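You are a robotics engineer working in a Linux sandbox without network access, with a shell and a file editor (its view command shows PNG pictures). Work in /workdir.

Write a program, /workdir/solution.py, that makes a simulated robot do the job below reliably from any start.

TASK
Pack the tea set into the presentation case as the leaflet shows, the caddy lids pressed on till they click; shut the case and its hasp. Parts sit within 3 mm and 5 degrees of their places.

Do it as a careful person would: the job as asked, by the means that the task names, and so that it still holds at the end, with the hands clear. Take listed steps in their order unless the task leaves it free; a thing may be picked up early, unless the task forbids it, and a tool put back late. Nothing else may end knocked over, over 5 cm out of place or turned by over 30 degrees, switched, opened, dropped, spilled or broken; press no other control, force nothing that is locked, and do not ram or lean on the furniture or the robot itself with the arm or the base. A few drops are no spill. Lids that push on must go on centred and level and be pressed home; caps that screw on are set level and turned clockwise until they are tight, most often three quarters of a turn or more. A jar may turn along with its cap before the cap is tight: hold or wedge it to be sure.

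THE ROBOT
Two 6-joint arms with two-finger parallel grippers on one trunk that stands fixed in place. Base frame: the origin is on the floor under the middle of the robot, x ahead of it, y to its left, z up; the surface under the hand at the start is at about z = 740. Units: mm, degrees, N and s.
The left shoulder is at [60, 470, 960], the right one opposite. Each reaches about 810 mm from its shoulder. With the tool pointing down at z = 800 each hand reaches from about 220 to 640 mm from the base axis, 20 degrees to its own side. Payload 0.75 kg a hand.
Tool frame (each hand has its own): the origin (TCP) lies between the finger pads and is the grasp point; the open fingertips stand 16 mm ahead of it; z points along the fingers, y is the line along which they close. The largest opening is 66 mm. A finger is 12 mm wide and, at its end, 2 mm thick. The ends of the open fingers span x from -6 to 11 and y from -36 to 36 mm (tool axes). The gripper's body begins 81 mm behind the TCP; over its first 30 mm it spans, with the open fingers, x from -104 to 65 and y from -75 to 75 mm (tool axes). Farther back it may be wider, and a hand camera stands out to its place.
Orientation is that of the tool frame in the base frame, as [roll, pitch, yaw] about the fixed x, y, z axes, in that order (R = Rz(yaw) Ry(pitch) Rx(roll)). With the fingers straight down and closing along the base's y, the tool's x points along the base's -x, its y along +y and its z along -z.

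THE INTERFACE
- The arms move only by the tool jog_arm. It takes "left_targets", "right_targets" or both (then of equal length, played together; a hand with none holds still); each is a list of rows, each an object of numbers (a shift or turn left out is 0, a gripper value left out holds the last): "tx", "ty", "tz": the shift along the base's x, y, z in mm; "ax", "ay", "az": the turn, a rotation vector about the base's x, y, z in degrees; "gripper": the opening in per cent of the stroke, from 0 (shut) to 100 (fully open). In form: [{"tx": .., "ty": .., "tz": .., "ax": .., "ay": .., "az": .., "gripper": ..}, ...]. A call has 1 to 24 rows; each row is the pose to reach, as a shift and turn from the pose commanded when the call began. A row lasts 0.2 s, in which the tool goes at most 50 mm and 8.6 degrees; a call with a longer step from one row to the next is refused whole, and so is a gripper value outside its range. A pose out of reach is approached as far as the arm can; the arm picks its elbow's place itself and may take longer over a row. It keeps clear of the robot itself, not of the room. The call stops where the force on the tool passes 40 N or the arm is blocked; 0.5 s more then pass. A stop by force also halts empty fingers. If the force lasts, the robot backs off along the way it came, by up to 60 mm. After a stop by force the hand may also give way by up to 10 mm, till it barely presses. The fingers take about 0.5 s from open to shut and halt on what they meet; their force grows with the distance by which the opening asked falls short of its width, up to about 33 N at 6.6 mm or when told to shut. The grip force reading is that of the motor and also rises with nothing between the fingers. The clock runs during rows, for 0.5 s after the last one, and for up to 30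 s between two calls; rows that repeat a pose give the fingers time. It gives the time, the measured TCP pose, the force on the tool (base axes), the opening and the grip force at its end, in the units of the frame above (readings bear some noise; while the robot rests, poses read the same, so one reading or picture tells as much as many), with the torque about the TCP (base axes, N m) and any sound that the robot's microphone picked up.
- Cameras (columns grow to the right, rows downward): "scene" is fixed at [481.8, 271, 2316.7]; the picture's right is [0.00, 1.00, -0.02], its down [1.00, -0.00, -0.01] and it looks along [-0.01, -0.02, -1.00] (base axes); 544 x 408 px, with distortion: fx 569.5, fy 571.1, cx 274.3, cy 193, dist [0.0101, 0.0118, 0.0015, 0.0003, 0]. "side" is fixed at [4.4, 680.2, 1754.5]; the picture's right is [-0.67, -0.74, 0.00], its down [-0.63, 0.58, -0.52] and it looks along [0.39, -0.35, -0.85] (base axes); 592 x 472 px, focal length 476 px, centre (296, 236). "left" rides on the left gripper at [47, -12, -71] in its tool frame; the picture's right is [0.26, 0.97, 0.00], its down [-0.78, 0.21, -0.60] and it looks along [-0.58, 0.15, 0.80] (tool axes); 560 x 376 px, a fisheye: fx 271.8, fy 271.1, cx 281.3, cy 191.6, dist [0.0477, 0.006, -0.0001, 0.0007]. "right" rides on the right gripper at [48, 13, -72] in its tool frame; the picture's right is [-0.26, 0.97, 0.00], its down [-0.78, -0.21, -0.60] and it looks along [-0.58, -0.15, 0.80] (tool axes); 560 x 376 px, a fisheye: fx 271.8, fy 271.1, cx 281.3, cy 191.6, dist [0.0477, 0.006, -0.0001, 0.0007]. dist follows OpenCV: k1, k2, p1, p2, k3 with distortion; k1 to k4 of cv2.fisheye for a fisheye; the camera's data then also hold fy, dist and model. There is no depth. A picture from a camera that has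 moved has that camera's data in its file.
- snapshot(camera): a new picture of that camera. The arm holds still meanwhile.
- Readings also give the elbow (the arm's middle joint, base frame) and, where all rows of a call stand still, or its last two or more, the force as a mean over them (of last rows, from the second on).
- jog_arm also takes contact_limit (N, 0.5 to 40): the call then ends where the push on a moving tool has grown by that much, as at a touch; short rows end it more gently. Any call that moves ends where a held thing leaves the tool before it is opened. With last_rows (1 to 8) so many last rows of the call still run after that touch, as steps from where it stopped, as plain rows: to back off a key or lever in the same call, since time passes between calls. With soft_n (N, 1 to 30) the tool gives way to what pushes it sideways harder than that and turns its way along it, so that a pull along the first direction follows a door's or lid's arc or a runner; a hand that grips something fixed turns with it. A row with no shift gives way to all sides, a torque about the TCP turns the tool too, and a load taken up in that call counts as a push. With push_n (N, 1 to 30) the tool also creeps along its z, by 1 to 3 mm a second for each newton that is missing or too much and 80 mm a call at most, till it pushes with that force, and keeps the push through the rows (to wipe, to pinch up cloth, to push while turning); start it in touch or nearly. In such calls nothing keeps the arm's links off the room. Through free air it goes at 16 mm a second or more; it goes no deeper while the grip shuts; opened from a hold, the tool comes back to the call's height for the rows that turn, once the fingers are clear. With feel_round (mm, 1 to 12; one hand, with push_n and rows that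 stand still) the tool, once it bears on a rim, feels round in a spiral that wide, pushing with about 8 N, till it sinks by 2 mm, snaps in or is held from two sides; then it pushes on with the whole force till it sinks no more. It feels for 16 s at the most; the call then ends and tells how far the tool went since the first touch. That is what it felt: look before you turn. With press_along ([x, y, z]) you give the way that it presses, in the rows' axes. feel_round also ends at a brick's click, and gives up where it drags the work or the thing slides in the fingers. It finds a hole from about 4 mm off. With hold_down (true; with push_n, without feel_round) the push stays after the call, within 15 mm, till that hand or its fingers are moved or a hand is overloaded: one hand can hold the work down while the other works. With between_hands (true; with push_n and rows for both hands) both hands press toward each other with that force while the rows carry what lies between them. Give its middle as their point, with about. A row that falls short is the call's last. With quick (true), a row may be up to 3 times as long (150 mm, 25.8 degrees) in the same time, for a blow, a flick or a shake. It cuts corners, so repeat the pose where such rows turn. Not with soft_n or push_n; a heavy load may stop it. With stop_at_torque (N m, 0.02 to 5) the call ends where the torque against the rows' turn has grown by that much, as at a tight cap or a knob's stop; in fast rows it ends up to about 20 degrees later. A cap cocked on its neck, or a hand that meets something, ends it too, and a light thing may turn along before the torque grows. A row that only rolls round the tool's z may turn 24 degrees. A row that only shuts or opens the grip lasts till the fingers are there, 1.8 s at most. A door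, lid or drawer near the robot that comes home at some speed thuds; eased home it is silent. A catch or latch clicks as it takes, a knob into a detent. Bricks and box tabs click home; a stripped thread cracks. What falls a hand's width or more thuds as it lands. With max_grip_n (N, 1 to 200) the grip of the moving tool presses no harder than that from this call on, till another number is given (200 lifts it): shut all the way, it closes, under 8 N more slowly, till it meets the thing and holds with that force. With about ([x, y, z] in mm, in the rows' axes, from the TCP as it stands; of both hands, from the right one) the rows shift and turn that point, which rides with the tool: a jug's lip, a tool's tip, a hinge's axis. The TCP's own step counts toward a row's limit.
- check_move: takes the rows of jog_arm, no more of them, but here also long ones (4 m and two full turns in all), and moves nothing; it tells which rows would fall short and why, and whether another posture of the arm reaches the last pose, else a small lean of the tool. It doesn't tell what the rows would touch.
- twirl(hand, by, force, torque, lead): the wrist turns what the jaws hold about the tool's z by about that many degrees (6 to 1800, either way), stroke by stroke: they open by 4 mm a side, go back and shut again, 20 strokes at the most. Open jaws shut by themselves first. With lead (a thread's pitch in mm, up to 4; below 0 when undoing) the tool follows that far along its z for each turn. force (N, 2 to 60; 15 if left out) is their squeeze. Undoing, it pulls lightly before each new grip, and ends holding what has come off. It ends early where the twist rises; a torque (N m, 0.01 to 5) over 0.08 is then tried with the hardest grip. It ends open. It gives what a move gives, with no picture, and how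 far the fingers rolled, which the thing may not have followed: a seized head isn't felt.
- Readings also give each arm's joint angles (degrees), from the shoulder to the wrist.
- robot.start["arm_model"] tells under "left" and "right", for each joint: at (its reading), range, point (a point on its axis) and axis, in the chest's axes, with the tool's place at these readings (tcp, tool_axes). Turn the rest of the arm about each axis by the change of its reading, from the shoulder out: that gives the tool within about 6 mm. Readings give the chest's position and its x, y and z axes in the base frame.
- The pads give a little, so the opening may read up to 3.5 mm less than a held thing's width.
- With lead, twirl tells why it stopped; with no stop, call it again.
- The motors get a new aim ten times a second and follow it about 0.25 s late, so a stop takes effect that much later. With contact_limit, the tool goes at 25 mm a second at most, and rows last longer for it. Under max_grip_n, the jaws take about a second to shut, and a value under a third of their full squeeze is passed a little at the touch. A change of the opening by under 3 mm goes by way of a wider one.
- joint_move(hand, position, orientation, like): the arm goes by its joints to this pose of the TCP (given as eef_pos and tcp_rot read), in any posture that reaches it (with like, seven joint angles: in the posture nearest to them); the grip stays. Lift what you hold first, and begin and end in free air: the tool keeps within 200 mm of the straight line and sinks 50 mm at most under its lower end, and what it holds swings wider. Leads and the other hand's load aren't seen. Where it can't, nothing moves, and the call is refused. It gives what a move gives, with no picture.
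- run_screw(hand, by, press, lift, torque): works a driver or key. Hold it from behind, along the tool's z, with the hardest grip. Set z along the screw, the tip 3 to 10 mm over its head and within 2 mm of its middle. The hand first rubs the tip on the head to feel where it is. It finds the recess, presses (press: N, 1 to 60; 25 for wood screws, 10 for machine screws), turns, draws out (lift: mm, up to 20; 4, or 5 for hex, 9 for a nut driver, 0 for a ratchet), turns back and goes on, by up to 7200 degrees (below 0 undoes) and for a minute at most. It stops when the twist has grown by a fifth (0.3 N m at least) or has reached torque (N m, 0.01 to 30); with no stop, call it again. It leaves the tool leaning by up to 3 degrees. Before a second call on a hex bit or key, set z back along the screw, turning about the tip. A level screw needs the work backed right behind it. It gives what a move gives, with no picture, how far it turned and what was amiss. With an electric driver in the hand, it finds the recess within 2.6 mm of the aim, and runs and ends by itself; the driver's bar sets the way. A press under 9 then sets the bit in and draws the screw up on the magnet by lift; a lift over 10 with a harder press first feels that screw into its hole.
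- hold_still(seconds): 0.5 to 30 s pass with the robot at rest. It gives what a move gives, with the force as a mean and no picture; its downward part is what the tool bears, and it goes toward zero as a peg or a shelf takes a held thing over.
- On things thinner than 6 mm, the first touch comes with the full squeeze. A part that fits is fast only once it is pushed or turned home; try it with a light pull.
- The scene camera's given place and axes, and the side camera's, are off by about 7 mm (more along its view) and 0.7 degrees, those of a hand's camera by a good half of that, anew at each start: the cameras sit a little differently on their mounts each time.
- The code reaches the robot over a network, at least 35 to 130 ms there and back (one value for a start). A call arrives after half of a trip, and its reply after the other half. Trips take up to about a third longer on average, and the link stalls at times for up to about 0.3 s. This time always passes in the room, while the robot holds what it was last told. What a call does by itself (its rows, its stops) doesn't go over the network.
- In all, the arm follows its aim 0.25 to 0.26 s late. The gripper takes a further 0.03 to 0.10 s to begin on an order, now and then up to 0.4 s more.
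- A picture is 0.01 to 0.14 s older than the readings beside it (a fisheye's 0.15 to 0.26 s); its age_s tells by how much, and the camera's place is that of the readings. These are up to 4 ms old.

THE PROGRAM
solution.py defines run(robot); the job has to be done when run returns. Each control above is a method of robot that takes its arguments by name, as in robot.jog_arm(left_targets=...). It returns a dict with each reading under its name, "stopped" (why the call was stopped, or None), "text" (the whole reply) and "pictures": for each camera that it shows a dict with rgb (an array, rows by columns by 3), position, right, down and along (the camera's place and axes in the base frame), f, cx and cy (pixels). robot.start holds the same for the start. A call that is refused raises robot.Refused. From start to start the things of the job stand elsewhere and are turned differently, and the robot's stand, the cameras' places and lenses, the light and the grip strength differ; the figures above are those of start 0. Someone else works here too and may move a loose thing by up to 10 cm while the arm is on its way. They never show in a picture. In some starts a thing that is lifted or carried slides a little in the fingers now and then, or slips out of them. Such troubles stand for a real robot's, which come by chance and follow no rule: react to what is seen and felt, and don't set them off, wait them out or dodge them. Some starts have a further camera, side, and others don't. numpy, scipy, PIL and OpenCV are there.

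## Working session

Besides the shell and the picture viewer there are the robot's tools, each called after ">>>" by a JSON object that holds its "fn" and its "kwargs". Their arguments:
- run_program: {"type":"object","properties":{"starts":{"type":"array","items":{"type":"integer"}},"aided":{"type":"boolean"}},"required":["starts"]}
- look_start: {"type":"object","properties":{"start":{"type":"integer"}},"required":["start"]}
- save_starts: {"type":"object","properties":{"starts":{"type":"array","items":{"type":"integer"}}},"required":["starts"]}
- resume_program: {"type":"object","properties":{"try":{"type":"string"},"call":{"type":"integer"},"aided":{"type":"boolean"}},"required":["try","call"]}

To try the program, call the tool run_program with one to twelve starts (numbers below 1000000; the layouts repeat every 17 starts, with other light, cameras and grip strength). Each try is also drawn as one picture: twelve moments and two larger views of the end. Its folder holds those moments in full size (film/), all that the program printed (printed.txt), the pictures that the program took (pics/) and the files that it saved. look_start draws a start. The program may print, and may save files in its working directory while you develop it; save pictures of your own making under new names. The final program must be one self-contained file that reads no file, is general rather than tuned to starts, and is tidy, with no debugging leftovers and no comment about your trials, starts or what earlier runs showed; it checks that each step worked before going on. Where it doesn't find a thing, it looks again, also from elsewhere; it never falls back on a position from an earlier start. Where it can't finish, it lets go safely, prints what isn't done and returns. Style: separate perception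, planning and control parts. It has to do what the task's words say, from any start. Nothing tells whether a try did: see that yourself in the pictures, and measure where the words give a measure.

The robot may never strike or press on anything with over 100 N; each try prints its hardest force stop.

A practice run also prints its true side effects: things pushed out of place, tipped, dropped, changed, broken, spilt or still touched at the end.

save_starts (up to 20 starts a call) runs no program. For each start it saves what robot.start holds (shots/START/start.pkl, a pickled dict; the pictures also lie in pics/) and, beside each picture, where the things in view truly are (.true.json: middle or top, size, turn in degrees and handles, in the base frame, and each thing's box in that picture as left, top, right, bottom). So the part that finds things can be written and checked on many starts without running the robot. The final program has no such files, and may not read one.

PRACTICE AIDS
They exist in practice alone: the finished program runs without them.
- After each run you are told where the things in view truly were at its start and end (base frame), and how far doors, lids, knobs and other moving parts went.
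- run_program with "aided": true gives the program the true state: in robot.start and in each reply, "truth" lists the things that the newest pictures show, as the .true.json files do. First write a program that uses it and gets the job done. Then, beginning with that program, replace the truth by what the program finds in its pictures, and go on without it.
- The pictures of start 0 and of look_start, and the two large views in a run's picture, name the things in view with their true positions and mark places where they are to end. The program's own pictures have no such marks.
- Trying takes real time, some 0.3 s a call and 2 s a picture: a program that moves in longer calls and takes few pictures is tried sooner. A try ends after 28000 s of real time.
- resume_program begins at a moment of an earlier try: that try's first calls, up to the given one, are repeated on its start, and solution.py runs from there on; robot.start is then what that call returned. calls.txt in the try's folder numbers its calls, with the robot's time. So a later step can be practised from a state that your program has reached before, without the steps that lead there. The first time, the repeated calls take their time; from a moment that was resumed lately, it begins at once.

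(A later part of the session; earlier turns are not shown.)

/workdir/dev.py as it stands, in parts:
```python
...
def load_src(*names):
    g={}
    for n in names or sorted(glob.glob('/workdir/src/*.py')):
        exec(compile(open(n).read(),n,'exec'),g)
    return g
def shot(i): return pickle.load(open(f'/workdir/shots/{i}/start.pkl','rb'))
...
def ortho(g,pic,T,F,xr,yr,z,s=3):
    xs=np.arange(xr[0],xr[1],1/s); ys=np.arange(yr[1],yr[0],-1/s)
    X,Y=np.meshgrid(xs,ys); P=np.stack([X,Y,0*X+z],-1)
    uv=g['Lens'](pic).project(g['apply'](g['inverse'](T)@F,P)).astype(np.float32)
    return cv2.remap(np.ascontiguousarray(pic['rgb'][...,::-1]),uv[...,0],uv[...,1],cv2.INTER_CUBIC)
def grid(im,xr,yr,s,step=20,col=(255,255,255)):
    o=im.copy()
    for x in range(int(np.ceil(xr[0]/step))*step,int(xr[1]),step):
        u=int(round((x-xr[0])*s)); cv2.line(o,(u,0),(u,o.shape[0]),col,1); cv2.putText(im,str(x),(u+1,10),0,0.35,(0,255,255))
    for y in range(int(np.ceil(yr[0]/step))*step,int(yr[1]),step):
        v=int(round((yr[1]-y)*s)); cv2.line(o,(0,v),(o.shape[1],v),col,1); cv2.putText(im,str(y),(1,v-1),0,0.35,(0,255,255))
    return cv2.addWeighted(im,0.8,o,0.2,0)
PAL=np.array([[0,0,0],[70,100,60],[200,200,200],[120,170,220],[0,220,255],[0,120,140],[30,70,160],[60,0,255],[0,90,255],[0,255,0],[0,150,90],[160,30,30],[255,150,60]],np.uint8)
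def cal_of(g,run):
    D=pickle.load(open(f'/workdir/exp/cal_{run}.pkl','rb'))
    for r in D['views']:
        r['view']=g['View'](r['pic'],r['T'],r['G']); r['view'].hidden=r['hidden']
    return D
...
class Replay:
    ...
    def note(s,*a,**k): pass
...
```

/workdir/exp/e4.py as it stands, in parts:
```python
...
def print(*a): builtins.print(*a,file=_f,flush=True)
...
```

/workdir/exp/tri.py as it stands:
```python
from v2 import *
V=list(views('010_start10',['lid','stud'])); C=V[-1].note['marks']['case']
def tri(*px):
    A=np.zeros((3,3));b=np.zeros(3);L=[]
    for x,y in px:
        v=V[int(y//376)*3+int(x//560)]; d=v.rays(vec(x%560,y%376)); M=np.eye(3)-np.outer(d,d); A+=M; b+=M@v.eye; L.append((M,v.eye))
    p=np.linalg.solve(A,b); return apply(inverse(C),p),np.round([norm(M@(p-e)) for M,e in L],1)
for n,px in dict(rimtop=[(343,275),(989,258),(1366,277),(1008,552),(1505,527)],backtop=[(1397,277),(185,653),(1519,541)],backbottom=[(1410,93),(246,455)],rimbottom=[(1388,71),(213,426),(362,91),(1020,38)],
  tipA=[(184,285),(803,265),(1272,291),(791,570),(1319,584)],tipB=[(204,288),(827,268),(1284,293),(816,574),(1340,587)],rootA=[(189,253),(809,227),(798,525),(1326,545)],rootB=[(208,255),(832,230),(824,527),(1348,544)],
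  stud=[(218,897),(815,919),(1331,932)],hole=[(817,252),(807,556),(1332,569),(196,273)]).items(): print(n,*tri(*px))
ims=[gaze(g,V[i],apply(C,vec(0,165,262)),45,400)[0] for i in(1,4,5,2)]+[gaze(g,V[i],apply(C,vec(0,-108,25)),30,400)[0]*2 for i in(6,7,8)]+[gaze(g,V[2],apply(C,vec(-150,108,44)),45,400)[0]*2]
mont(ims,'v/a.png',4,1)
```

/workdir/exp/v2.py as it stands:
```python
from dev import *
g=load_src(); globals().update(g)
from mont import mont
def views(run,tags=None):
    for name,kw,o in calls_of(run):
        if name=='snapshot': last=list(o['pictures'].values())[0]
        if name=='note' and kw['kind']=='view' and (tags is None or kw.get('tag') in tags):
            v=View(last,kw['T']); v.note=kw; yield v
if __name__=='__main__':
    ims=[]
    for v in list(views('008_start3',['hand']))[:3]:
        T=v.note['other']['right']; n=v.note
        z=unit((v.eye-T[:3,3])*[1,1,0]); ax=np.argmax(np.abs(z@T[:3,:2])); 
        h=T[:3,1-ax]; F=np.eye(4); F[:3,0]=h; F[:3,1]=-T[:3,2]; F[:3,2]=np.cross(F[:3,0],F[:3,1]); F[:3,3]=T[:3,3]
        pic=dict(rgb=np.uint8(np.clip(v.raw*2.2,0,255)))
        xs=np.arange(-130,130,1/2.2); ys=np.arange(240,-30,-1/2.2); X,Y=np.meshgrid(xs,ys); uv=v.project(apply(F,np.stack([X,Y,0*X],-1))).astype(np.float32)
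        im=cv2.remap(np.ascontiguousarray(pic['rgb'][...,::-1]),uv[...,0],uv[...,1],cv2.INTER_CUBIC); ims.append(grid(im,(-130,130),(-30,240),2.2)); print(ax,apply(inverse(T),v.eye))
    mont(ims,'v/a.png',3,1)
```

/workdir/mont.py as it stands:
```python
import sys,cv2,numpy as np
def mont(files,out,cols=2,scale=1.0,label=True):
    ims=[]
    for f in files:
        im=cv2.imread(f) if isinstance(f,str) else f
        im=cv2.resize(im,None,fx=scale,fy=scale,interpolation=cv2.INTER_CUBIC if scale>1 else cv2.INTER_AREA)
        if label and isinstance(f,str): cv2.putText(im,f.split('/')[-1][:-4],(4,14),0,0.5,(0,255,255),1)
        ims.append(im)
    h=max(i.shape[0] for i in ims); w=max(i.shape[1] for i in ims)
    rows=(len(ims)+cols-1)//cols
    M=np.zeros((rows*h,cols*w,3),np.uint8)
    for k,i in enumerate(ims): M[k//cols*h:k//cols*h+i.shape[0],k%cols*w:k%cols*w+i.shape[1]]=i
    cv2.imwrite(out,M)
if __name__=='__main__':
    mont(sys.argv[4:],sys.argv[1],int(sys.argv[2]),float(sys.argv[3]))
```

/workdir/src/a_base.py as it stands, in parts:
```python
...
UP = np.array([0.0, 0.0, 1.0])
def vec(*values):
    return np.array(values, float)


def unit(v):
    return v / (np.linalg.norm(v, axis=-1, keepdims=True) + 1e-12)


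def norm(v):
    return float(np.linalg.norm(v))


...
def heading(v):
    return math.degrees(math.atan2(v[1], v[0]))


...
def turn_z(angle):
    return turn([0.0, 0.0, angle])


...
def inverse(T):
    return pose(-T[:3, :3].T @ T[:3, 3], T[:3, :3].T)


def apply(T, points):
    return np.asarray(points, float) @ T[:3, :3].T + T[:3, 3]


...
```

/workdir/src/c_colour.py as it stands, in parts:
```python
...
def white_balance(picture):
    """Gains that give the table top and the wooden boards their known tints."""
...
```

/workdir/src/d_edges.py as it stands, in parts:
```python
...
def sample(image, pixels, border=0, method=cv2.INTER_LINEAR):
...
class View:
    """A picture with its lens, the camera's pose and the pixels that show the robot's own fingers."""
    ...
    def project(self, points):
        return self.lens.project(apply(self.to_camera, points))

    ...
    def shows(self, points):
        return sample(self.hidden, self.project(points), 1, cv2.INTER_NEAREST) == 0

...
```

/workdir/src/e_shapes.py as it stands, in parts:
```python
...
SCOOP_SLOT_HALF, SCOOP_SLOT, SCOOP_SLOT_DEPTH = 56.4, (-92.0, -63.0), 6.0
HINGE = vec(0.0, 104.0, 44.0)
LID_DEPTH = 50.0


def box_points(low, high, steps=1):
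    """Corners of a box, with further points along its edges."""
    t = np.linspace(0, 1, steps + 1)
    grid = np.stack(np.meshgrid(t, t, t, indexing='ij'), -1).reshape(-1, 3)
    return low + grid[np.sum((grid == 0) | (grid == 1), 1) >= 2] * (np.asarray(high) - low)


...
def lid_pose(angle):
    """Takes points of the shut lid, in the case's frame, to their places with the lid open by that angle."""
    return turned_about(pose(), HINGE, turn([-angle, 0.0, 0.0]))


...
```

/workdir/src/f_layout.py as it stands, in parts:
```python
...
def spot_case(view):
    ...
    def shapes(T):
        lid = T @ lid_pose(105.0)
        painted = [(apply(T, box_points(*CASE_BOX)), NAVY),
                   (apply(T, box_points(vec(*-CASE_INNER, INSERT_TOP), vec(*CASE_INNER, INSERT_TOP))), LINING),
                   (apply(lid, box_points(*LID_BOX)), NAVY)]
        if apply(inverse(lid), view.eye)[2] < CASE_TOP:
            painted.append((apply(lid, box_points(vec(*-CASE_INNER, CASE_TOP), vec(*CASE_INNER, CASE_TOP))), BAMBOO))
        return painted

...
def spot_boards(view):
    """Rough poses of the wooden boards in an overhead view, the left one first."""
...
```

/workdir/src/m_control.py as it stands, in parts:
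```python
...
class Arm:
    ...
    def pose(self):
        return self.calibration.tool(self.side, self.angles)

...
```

View /workdir/v/a.png

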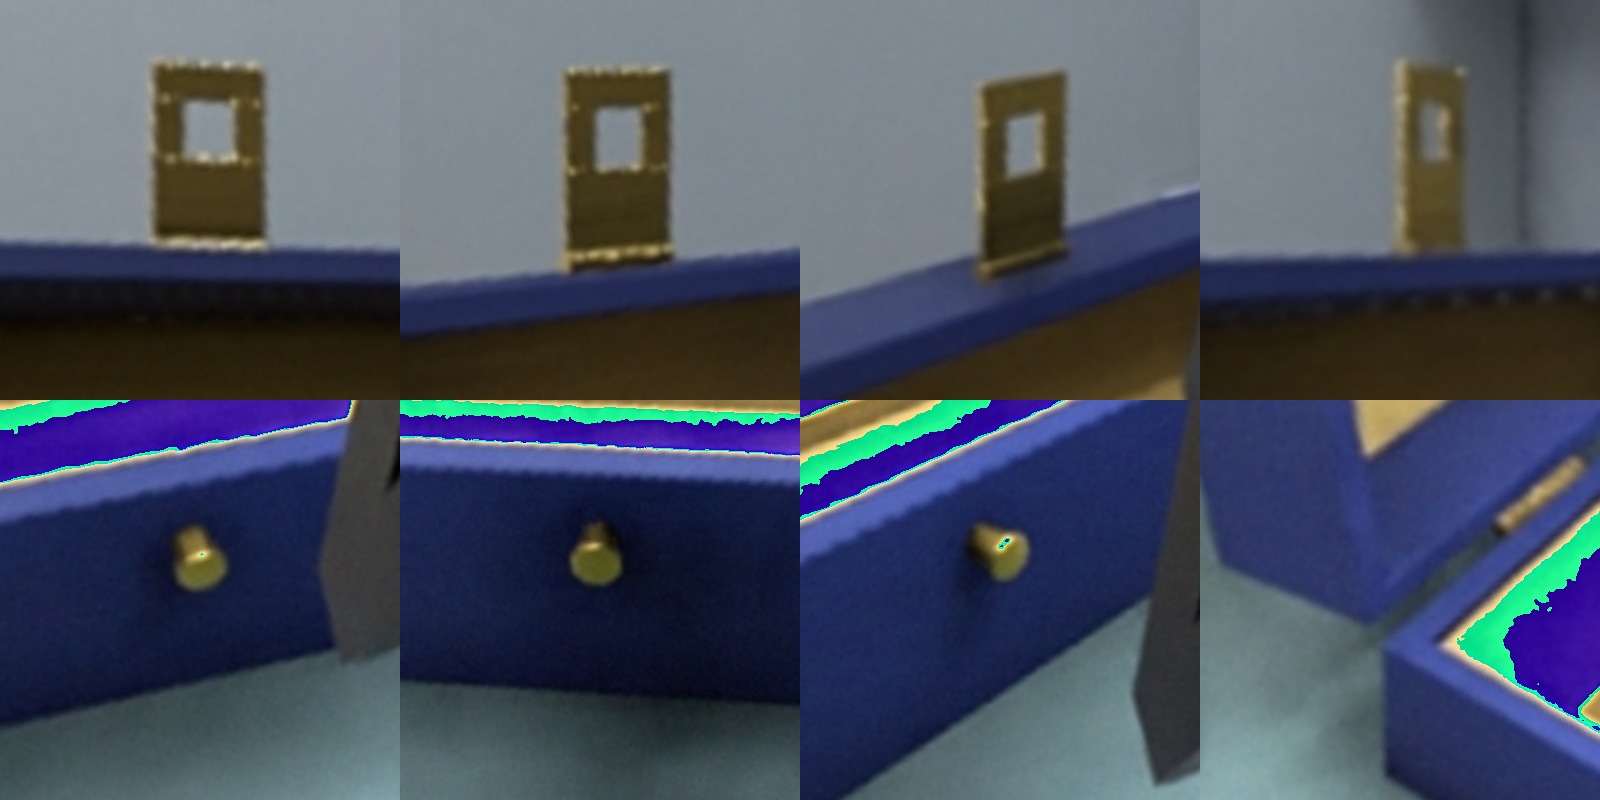

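```bash
cd /workdir; python3 - <<'E'
s=open('/workdir/src/e_shapes.py').read()
s=s.replace('''HINGE = vec(0.0, 104.0, 44.0)
LID_DEPTH = 50.0
''','''HINGE, LID_OPEN, LID_DEPTH, LID_HOLLOW = vec(0.0, 106.0, 45.0), 100.0, 45.0, 35.0
HASP_HINGE, HASP_LENGTH, HASP_HALF = vec(0.0, -105.0, 56.0), 41.0, 11.0
''')
open('/workdir/src/e_shapes.py','w').write(s)
s=open('/workdir/src/f_layout.py').read()
s=s.replace('lid_pose(105.0)','lid_pose(LID_OPEN)')
open('/workdir/src/f_layout.py','w').write(s)
E
cat > exp/v3.py <<'E'
from dev import *
g=load_src(); globals().update(g)
from mont import mont
ims=[]
for i in(0,6,8,13,15,16):
    S=shot(i); p=S['pictures']['scene']; v=View(p,None,white_balance(p)); B=spot_boards(v); m=(B[0][:3,3]+B[1][:3,3])/2
    F=pose([0,m[1],0],turn_z(-90)); im=ortho(g,p,v.T,F,(-780,780),(150,1000),740,0.52); ims.append(grid(im,(-780,780),(150,1000),0.52,100)); print(i,B[0][:2,3],B[1][:2,3],heading(B[0][:3,0]),heading(B[1][:3,0]))
mont(ims,'v/a.png',2,1)
E
./py exp/v3.py; cat >> exp/tri.py <<'E'
print('leaflet')
for px in([(1428,60),(272,422),(381,85)],[(1452,309),(255,705),(341,286)]): p=tri(*px); print(apply(C,p[0]),p[1])
print(V[-1].note['marks'])
E
./py exp/tri.py | tail -16 | head -4
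```

```text
0 [460. 460.] [ 464. -180.] 0.0 0.5
6 [504. 456.] [ 504. -212.] -1.0 -1.0
8 [468. 332.] [ 464. -308.] 0.5 -1.0
13 [468. 400.] [ 464. -264.] 0.5 4.5
15 [492. 552.] [ 504. -100.] -4.0 -1.0
16 [464. 192.] [ 448. -488.] 2.5 -4.5
rootB [-12.78 155.84 250.13] [1.9 1.1 1.9 1.9]
stud [  -0.62 -109.22   34.68] [0.7 0.8 0.3]
hole [ -1.88 155.39 275.79] [0.5 0.7 1.  0.3]
leaflet
```

```bash
cd /workdir; ./py exp/v3.py >/dev/null
```

```text
(no output)
```

View /workdir/v/a.png

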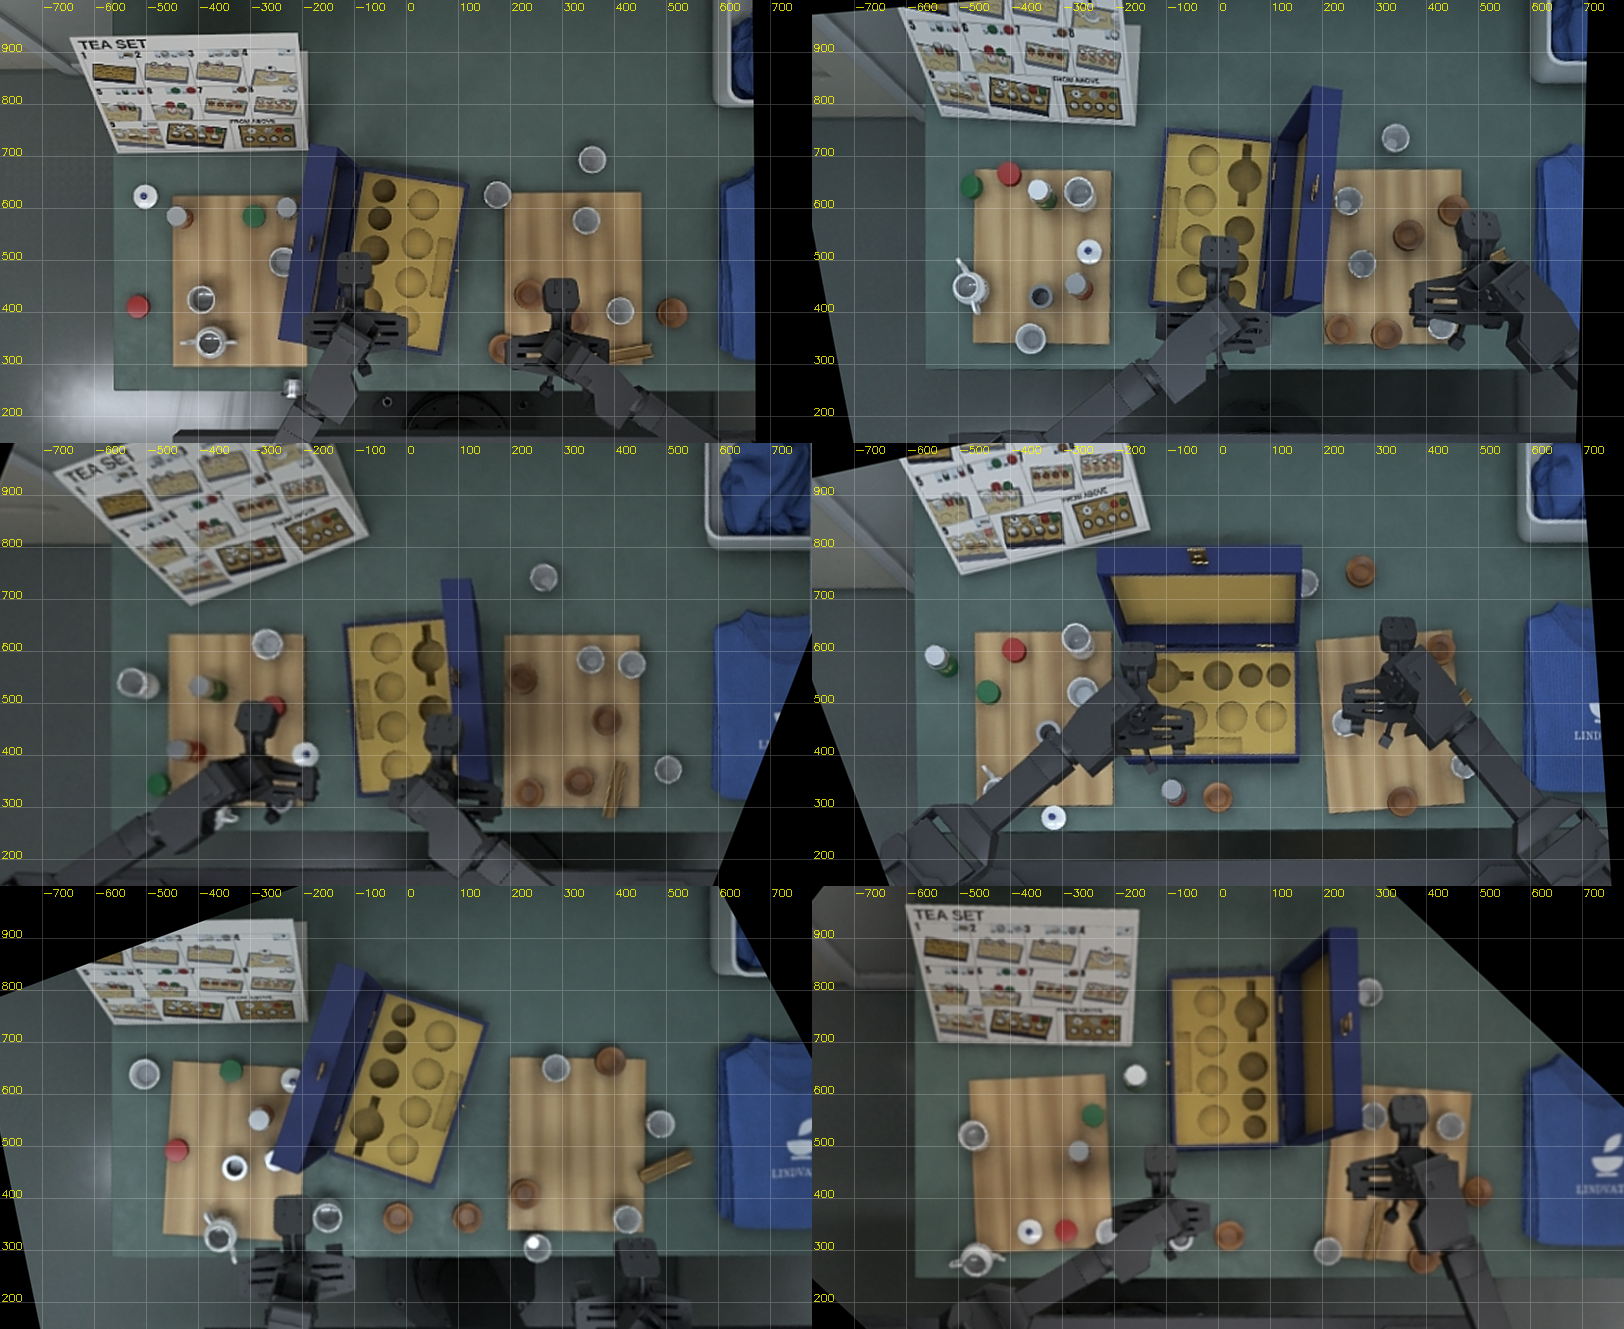

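```bash
cd /workdir; cat > exp/sc0.py <<'E'
from dev import *
g=load_src(); globals().update(g)
from mont import mont
ims=[]
for run,p in(('005_start0',(322,-285,755)),('005_start8',(345,-385,755)),('005_start16',(345,-430,755))):
    D=cal_of(g,run); p=vec(*p)
    V=sorted([r['view'] for r in D['views'] if r['side']!='scene' and r['view'].shows(p+box_points(vec(-40,-40,-5),vec(40,40,5))).mean()>.6],key=lambda v:norm(v.eye-p))[:3]
    for v in V:
        im=ortho(g,dict(rgb=v.raw,f=v.lens.f[0],fy=v.lens.f[1],cx=v.lens.c[0]+.5,cy=v.lens.c[1]+.5,model='fisheye',dist=v.lens.k[:4]),v.T,pose([p[0],p[1],0]),(-80,80),(-80,80),756,2.5)
        ims.append(grid(im,(-80,80),(-80,80),2.5)); print(run,v.eye-p)
    xs=np.arange(-80,80,.4); X,Y=np.meshgrid(xs,-xs); ims.append(PAL[sample(V[0].labels,V[0].project(np.stack([X+p[0],Y+p[1],0*X+756],-1)),0,cv2.INTER_NEAREST)])
    ims+=[0*ims[0]]*(-len(ims)%4)
mont(ims,'v/a.png',4,1)
E
./py exp/sc0.py
```

```text
005_start0 [-16.46 261.74 332.34]
005_start8 [-48.73  62.22 147.85]
005_start8 [-78.73  75.4  148.81]
005_start8 [-37.75 -71.98 275.54]
005_start16 [ 10.77  87.84 371.42]
005_start16 [-47.14 144.96 358.02]
```

View /workdir/v/a.png

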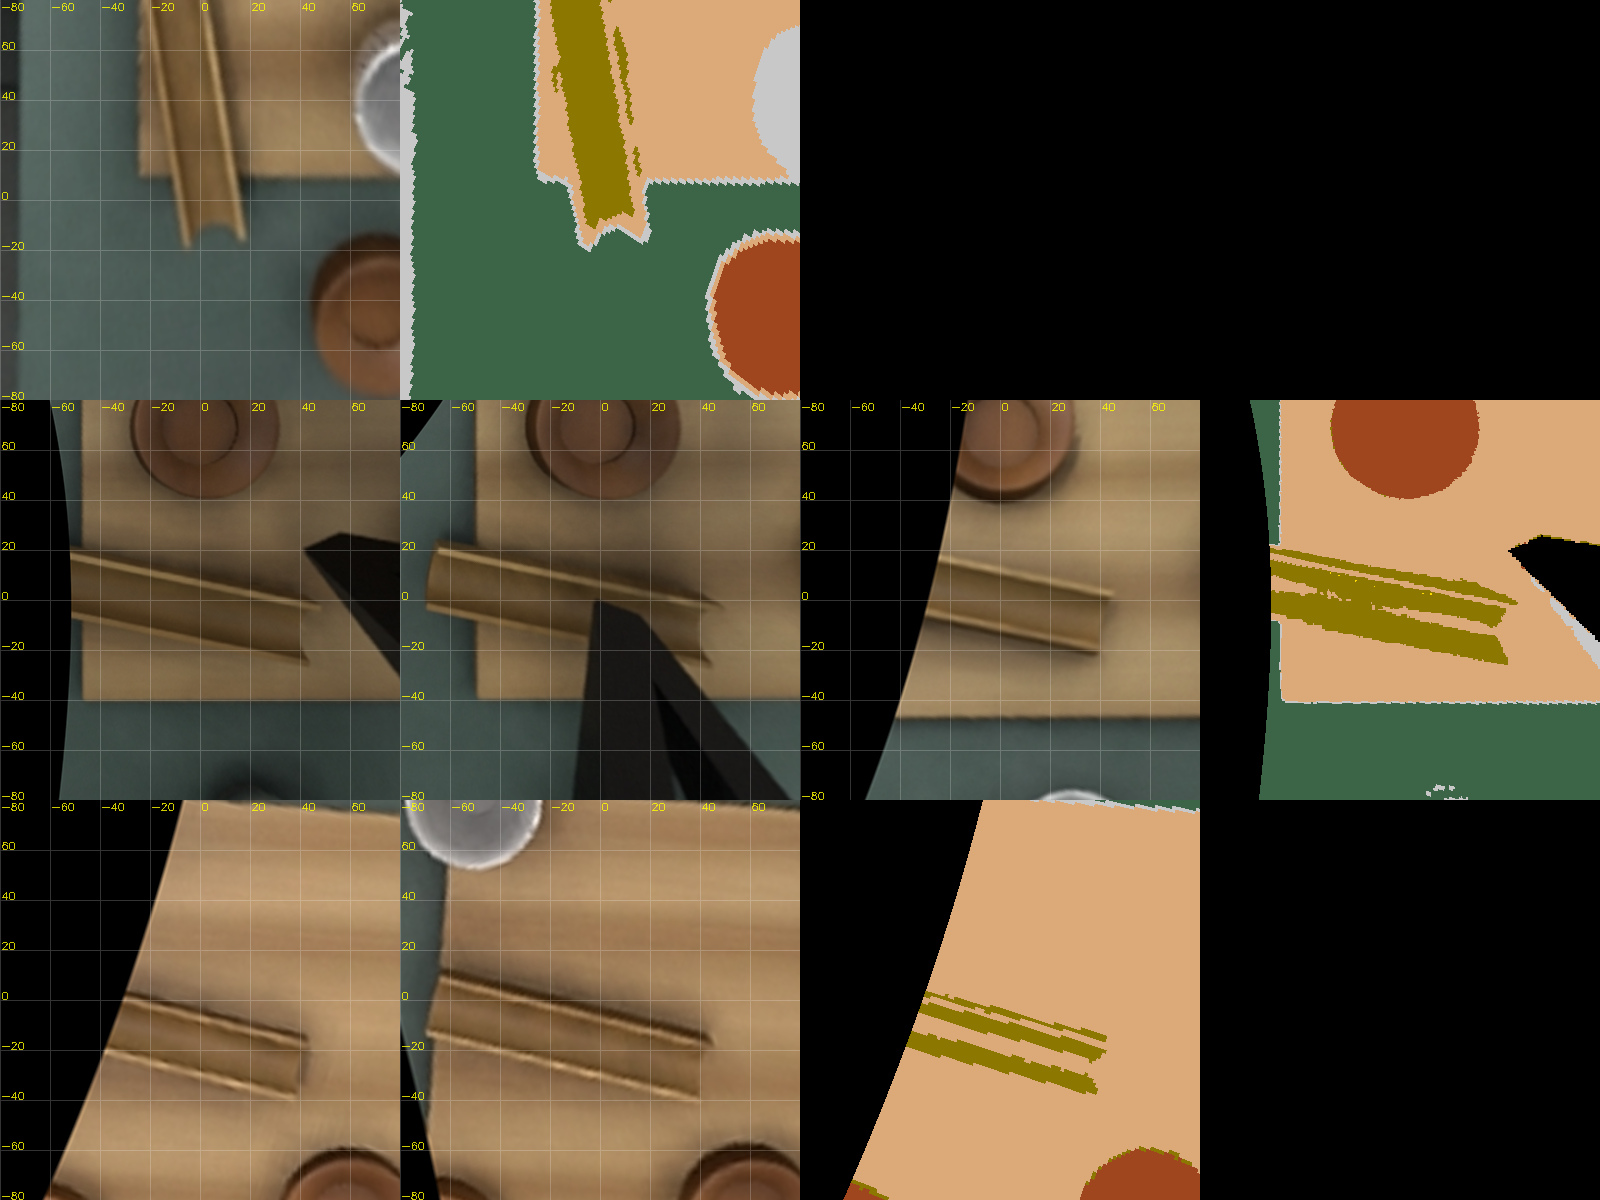

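```bash
cd /workdir; cat > exp/tp0.py <<'E'
from dev import *
g=load_src(); globals().update(g)
from mont import mont
ims=[]
for run,T in pickle.load(open('exp/inst_teapot.pkl','rb')):
    D=cal_of(g,run); t=[t for t in D['truth'] if t['name']=='teapot'][0]
    F=pose(T[:3,3],turn_z(t['yaw'])); p=T[:3,3]+25*UP
    V=[r['view'] for r in D['views'] if r['side']!='scene' and r['view'].shows(apply(F,box_points(vec(-50,-10,10),vec(50,10,45)))).mean()>.8]
    for v in V:
        e=apply(inverse(F),v.eye)-25*UP; side=abs(unit(e)[1]); ims.append((side/norm(e)*100,unit(e)[2]/norm(e)*100,v,F,e))
out=[]
for key,top in((0,False),(1,True)):
  for s in sorted(ims,key=lambda s:-s[key])[:3]:
    v,F=s[2:4]; xs=np.arange(-70,70,.25); ys=np.arange(70,-20,-.25) if not top else np.arange(45,-45,-.25); X,Y=np.meshgrid(xs,ys); P=np.stack([X,Y,0*X+35] if top else [X,0*X,Y],-1)
    uv=v.project(apply(F,P)).astype(np.float32); im=cv2.remap(np.ascontiguousarray(v.raw[...,::-1]),uv[...,0],uv[...,1],cv2.INTER_CUBIC)
    out.append(grid(im,(-70,70),(-45,45) if top else (-20,70),4,10)); print(s[4])
mont(out,'v/a.png',3,1)
E
./py exp/tp0.py
```

```text
[ 12.68 -73.65 143.39]
[ 61.32 -63.94 154.6 ]
[ 27.36 -55.25 155.34]
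[ 47.83   0.47 145.94]
[ 49.05 -10.31 155.4 ]
[ 27.36 -55.25 155.34]
```

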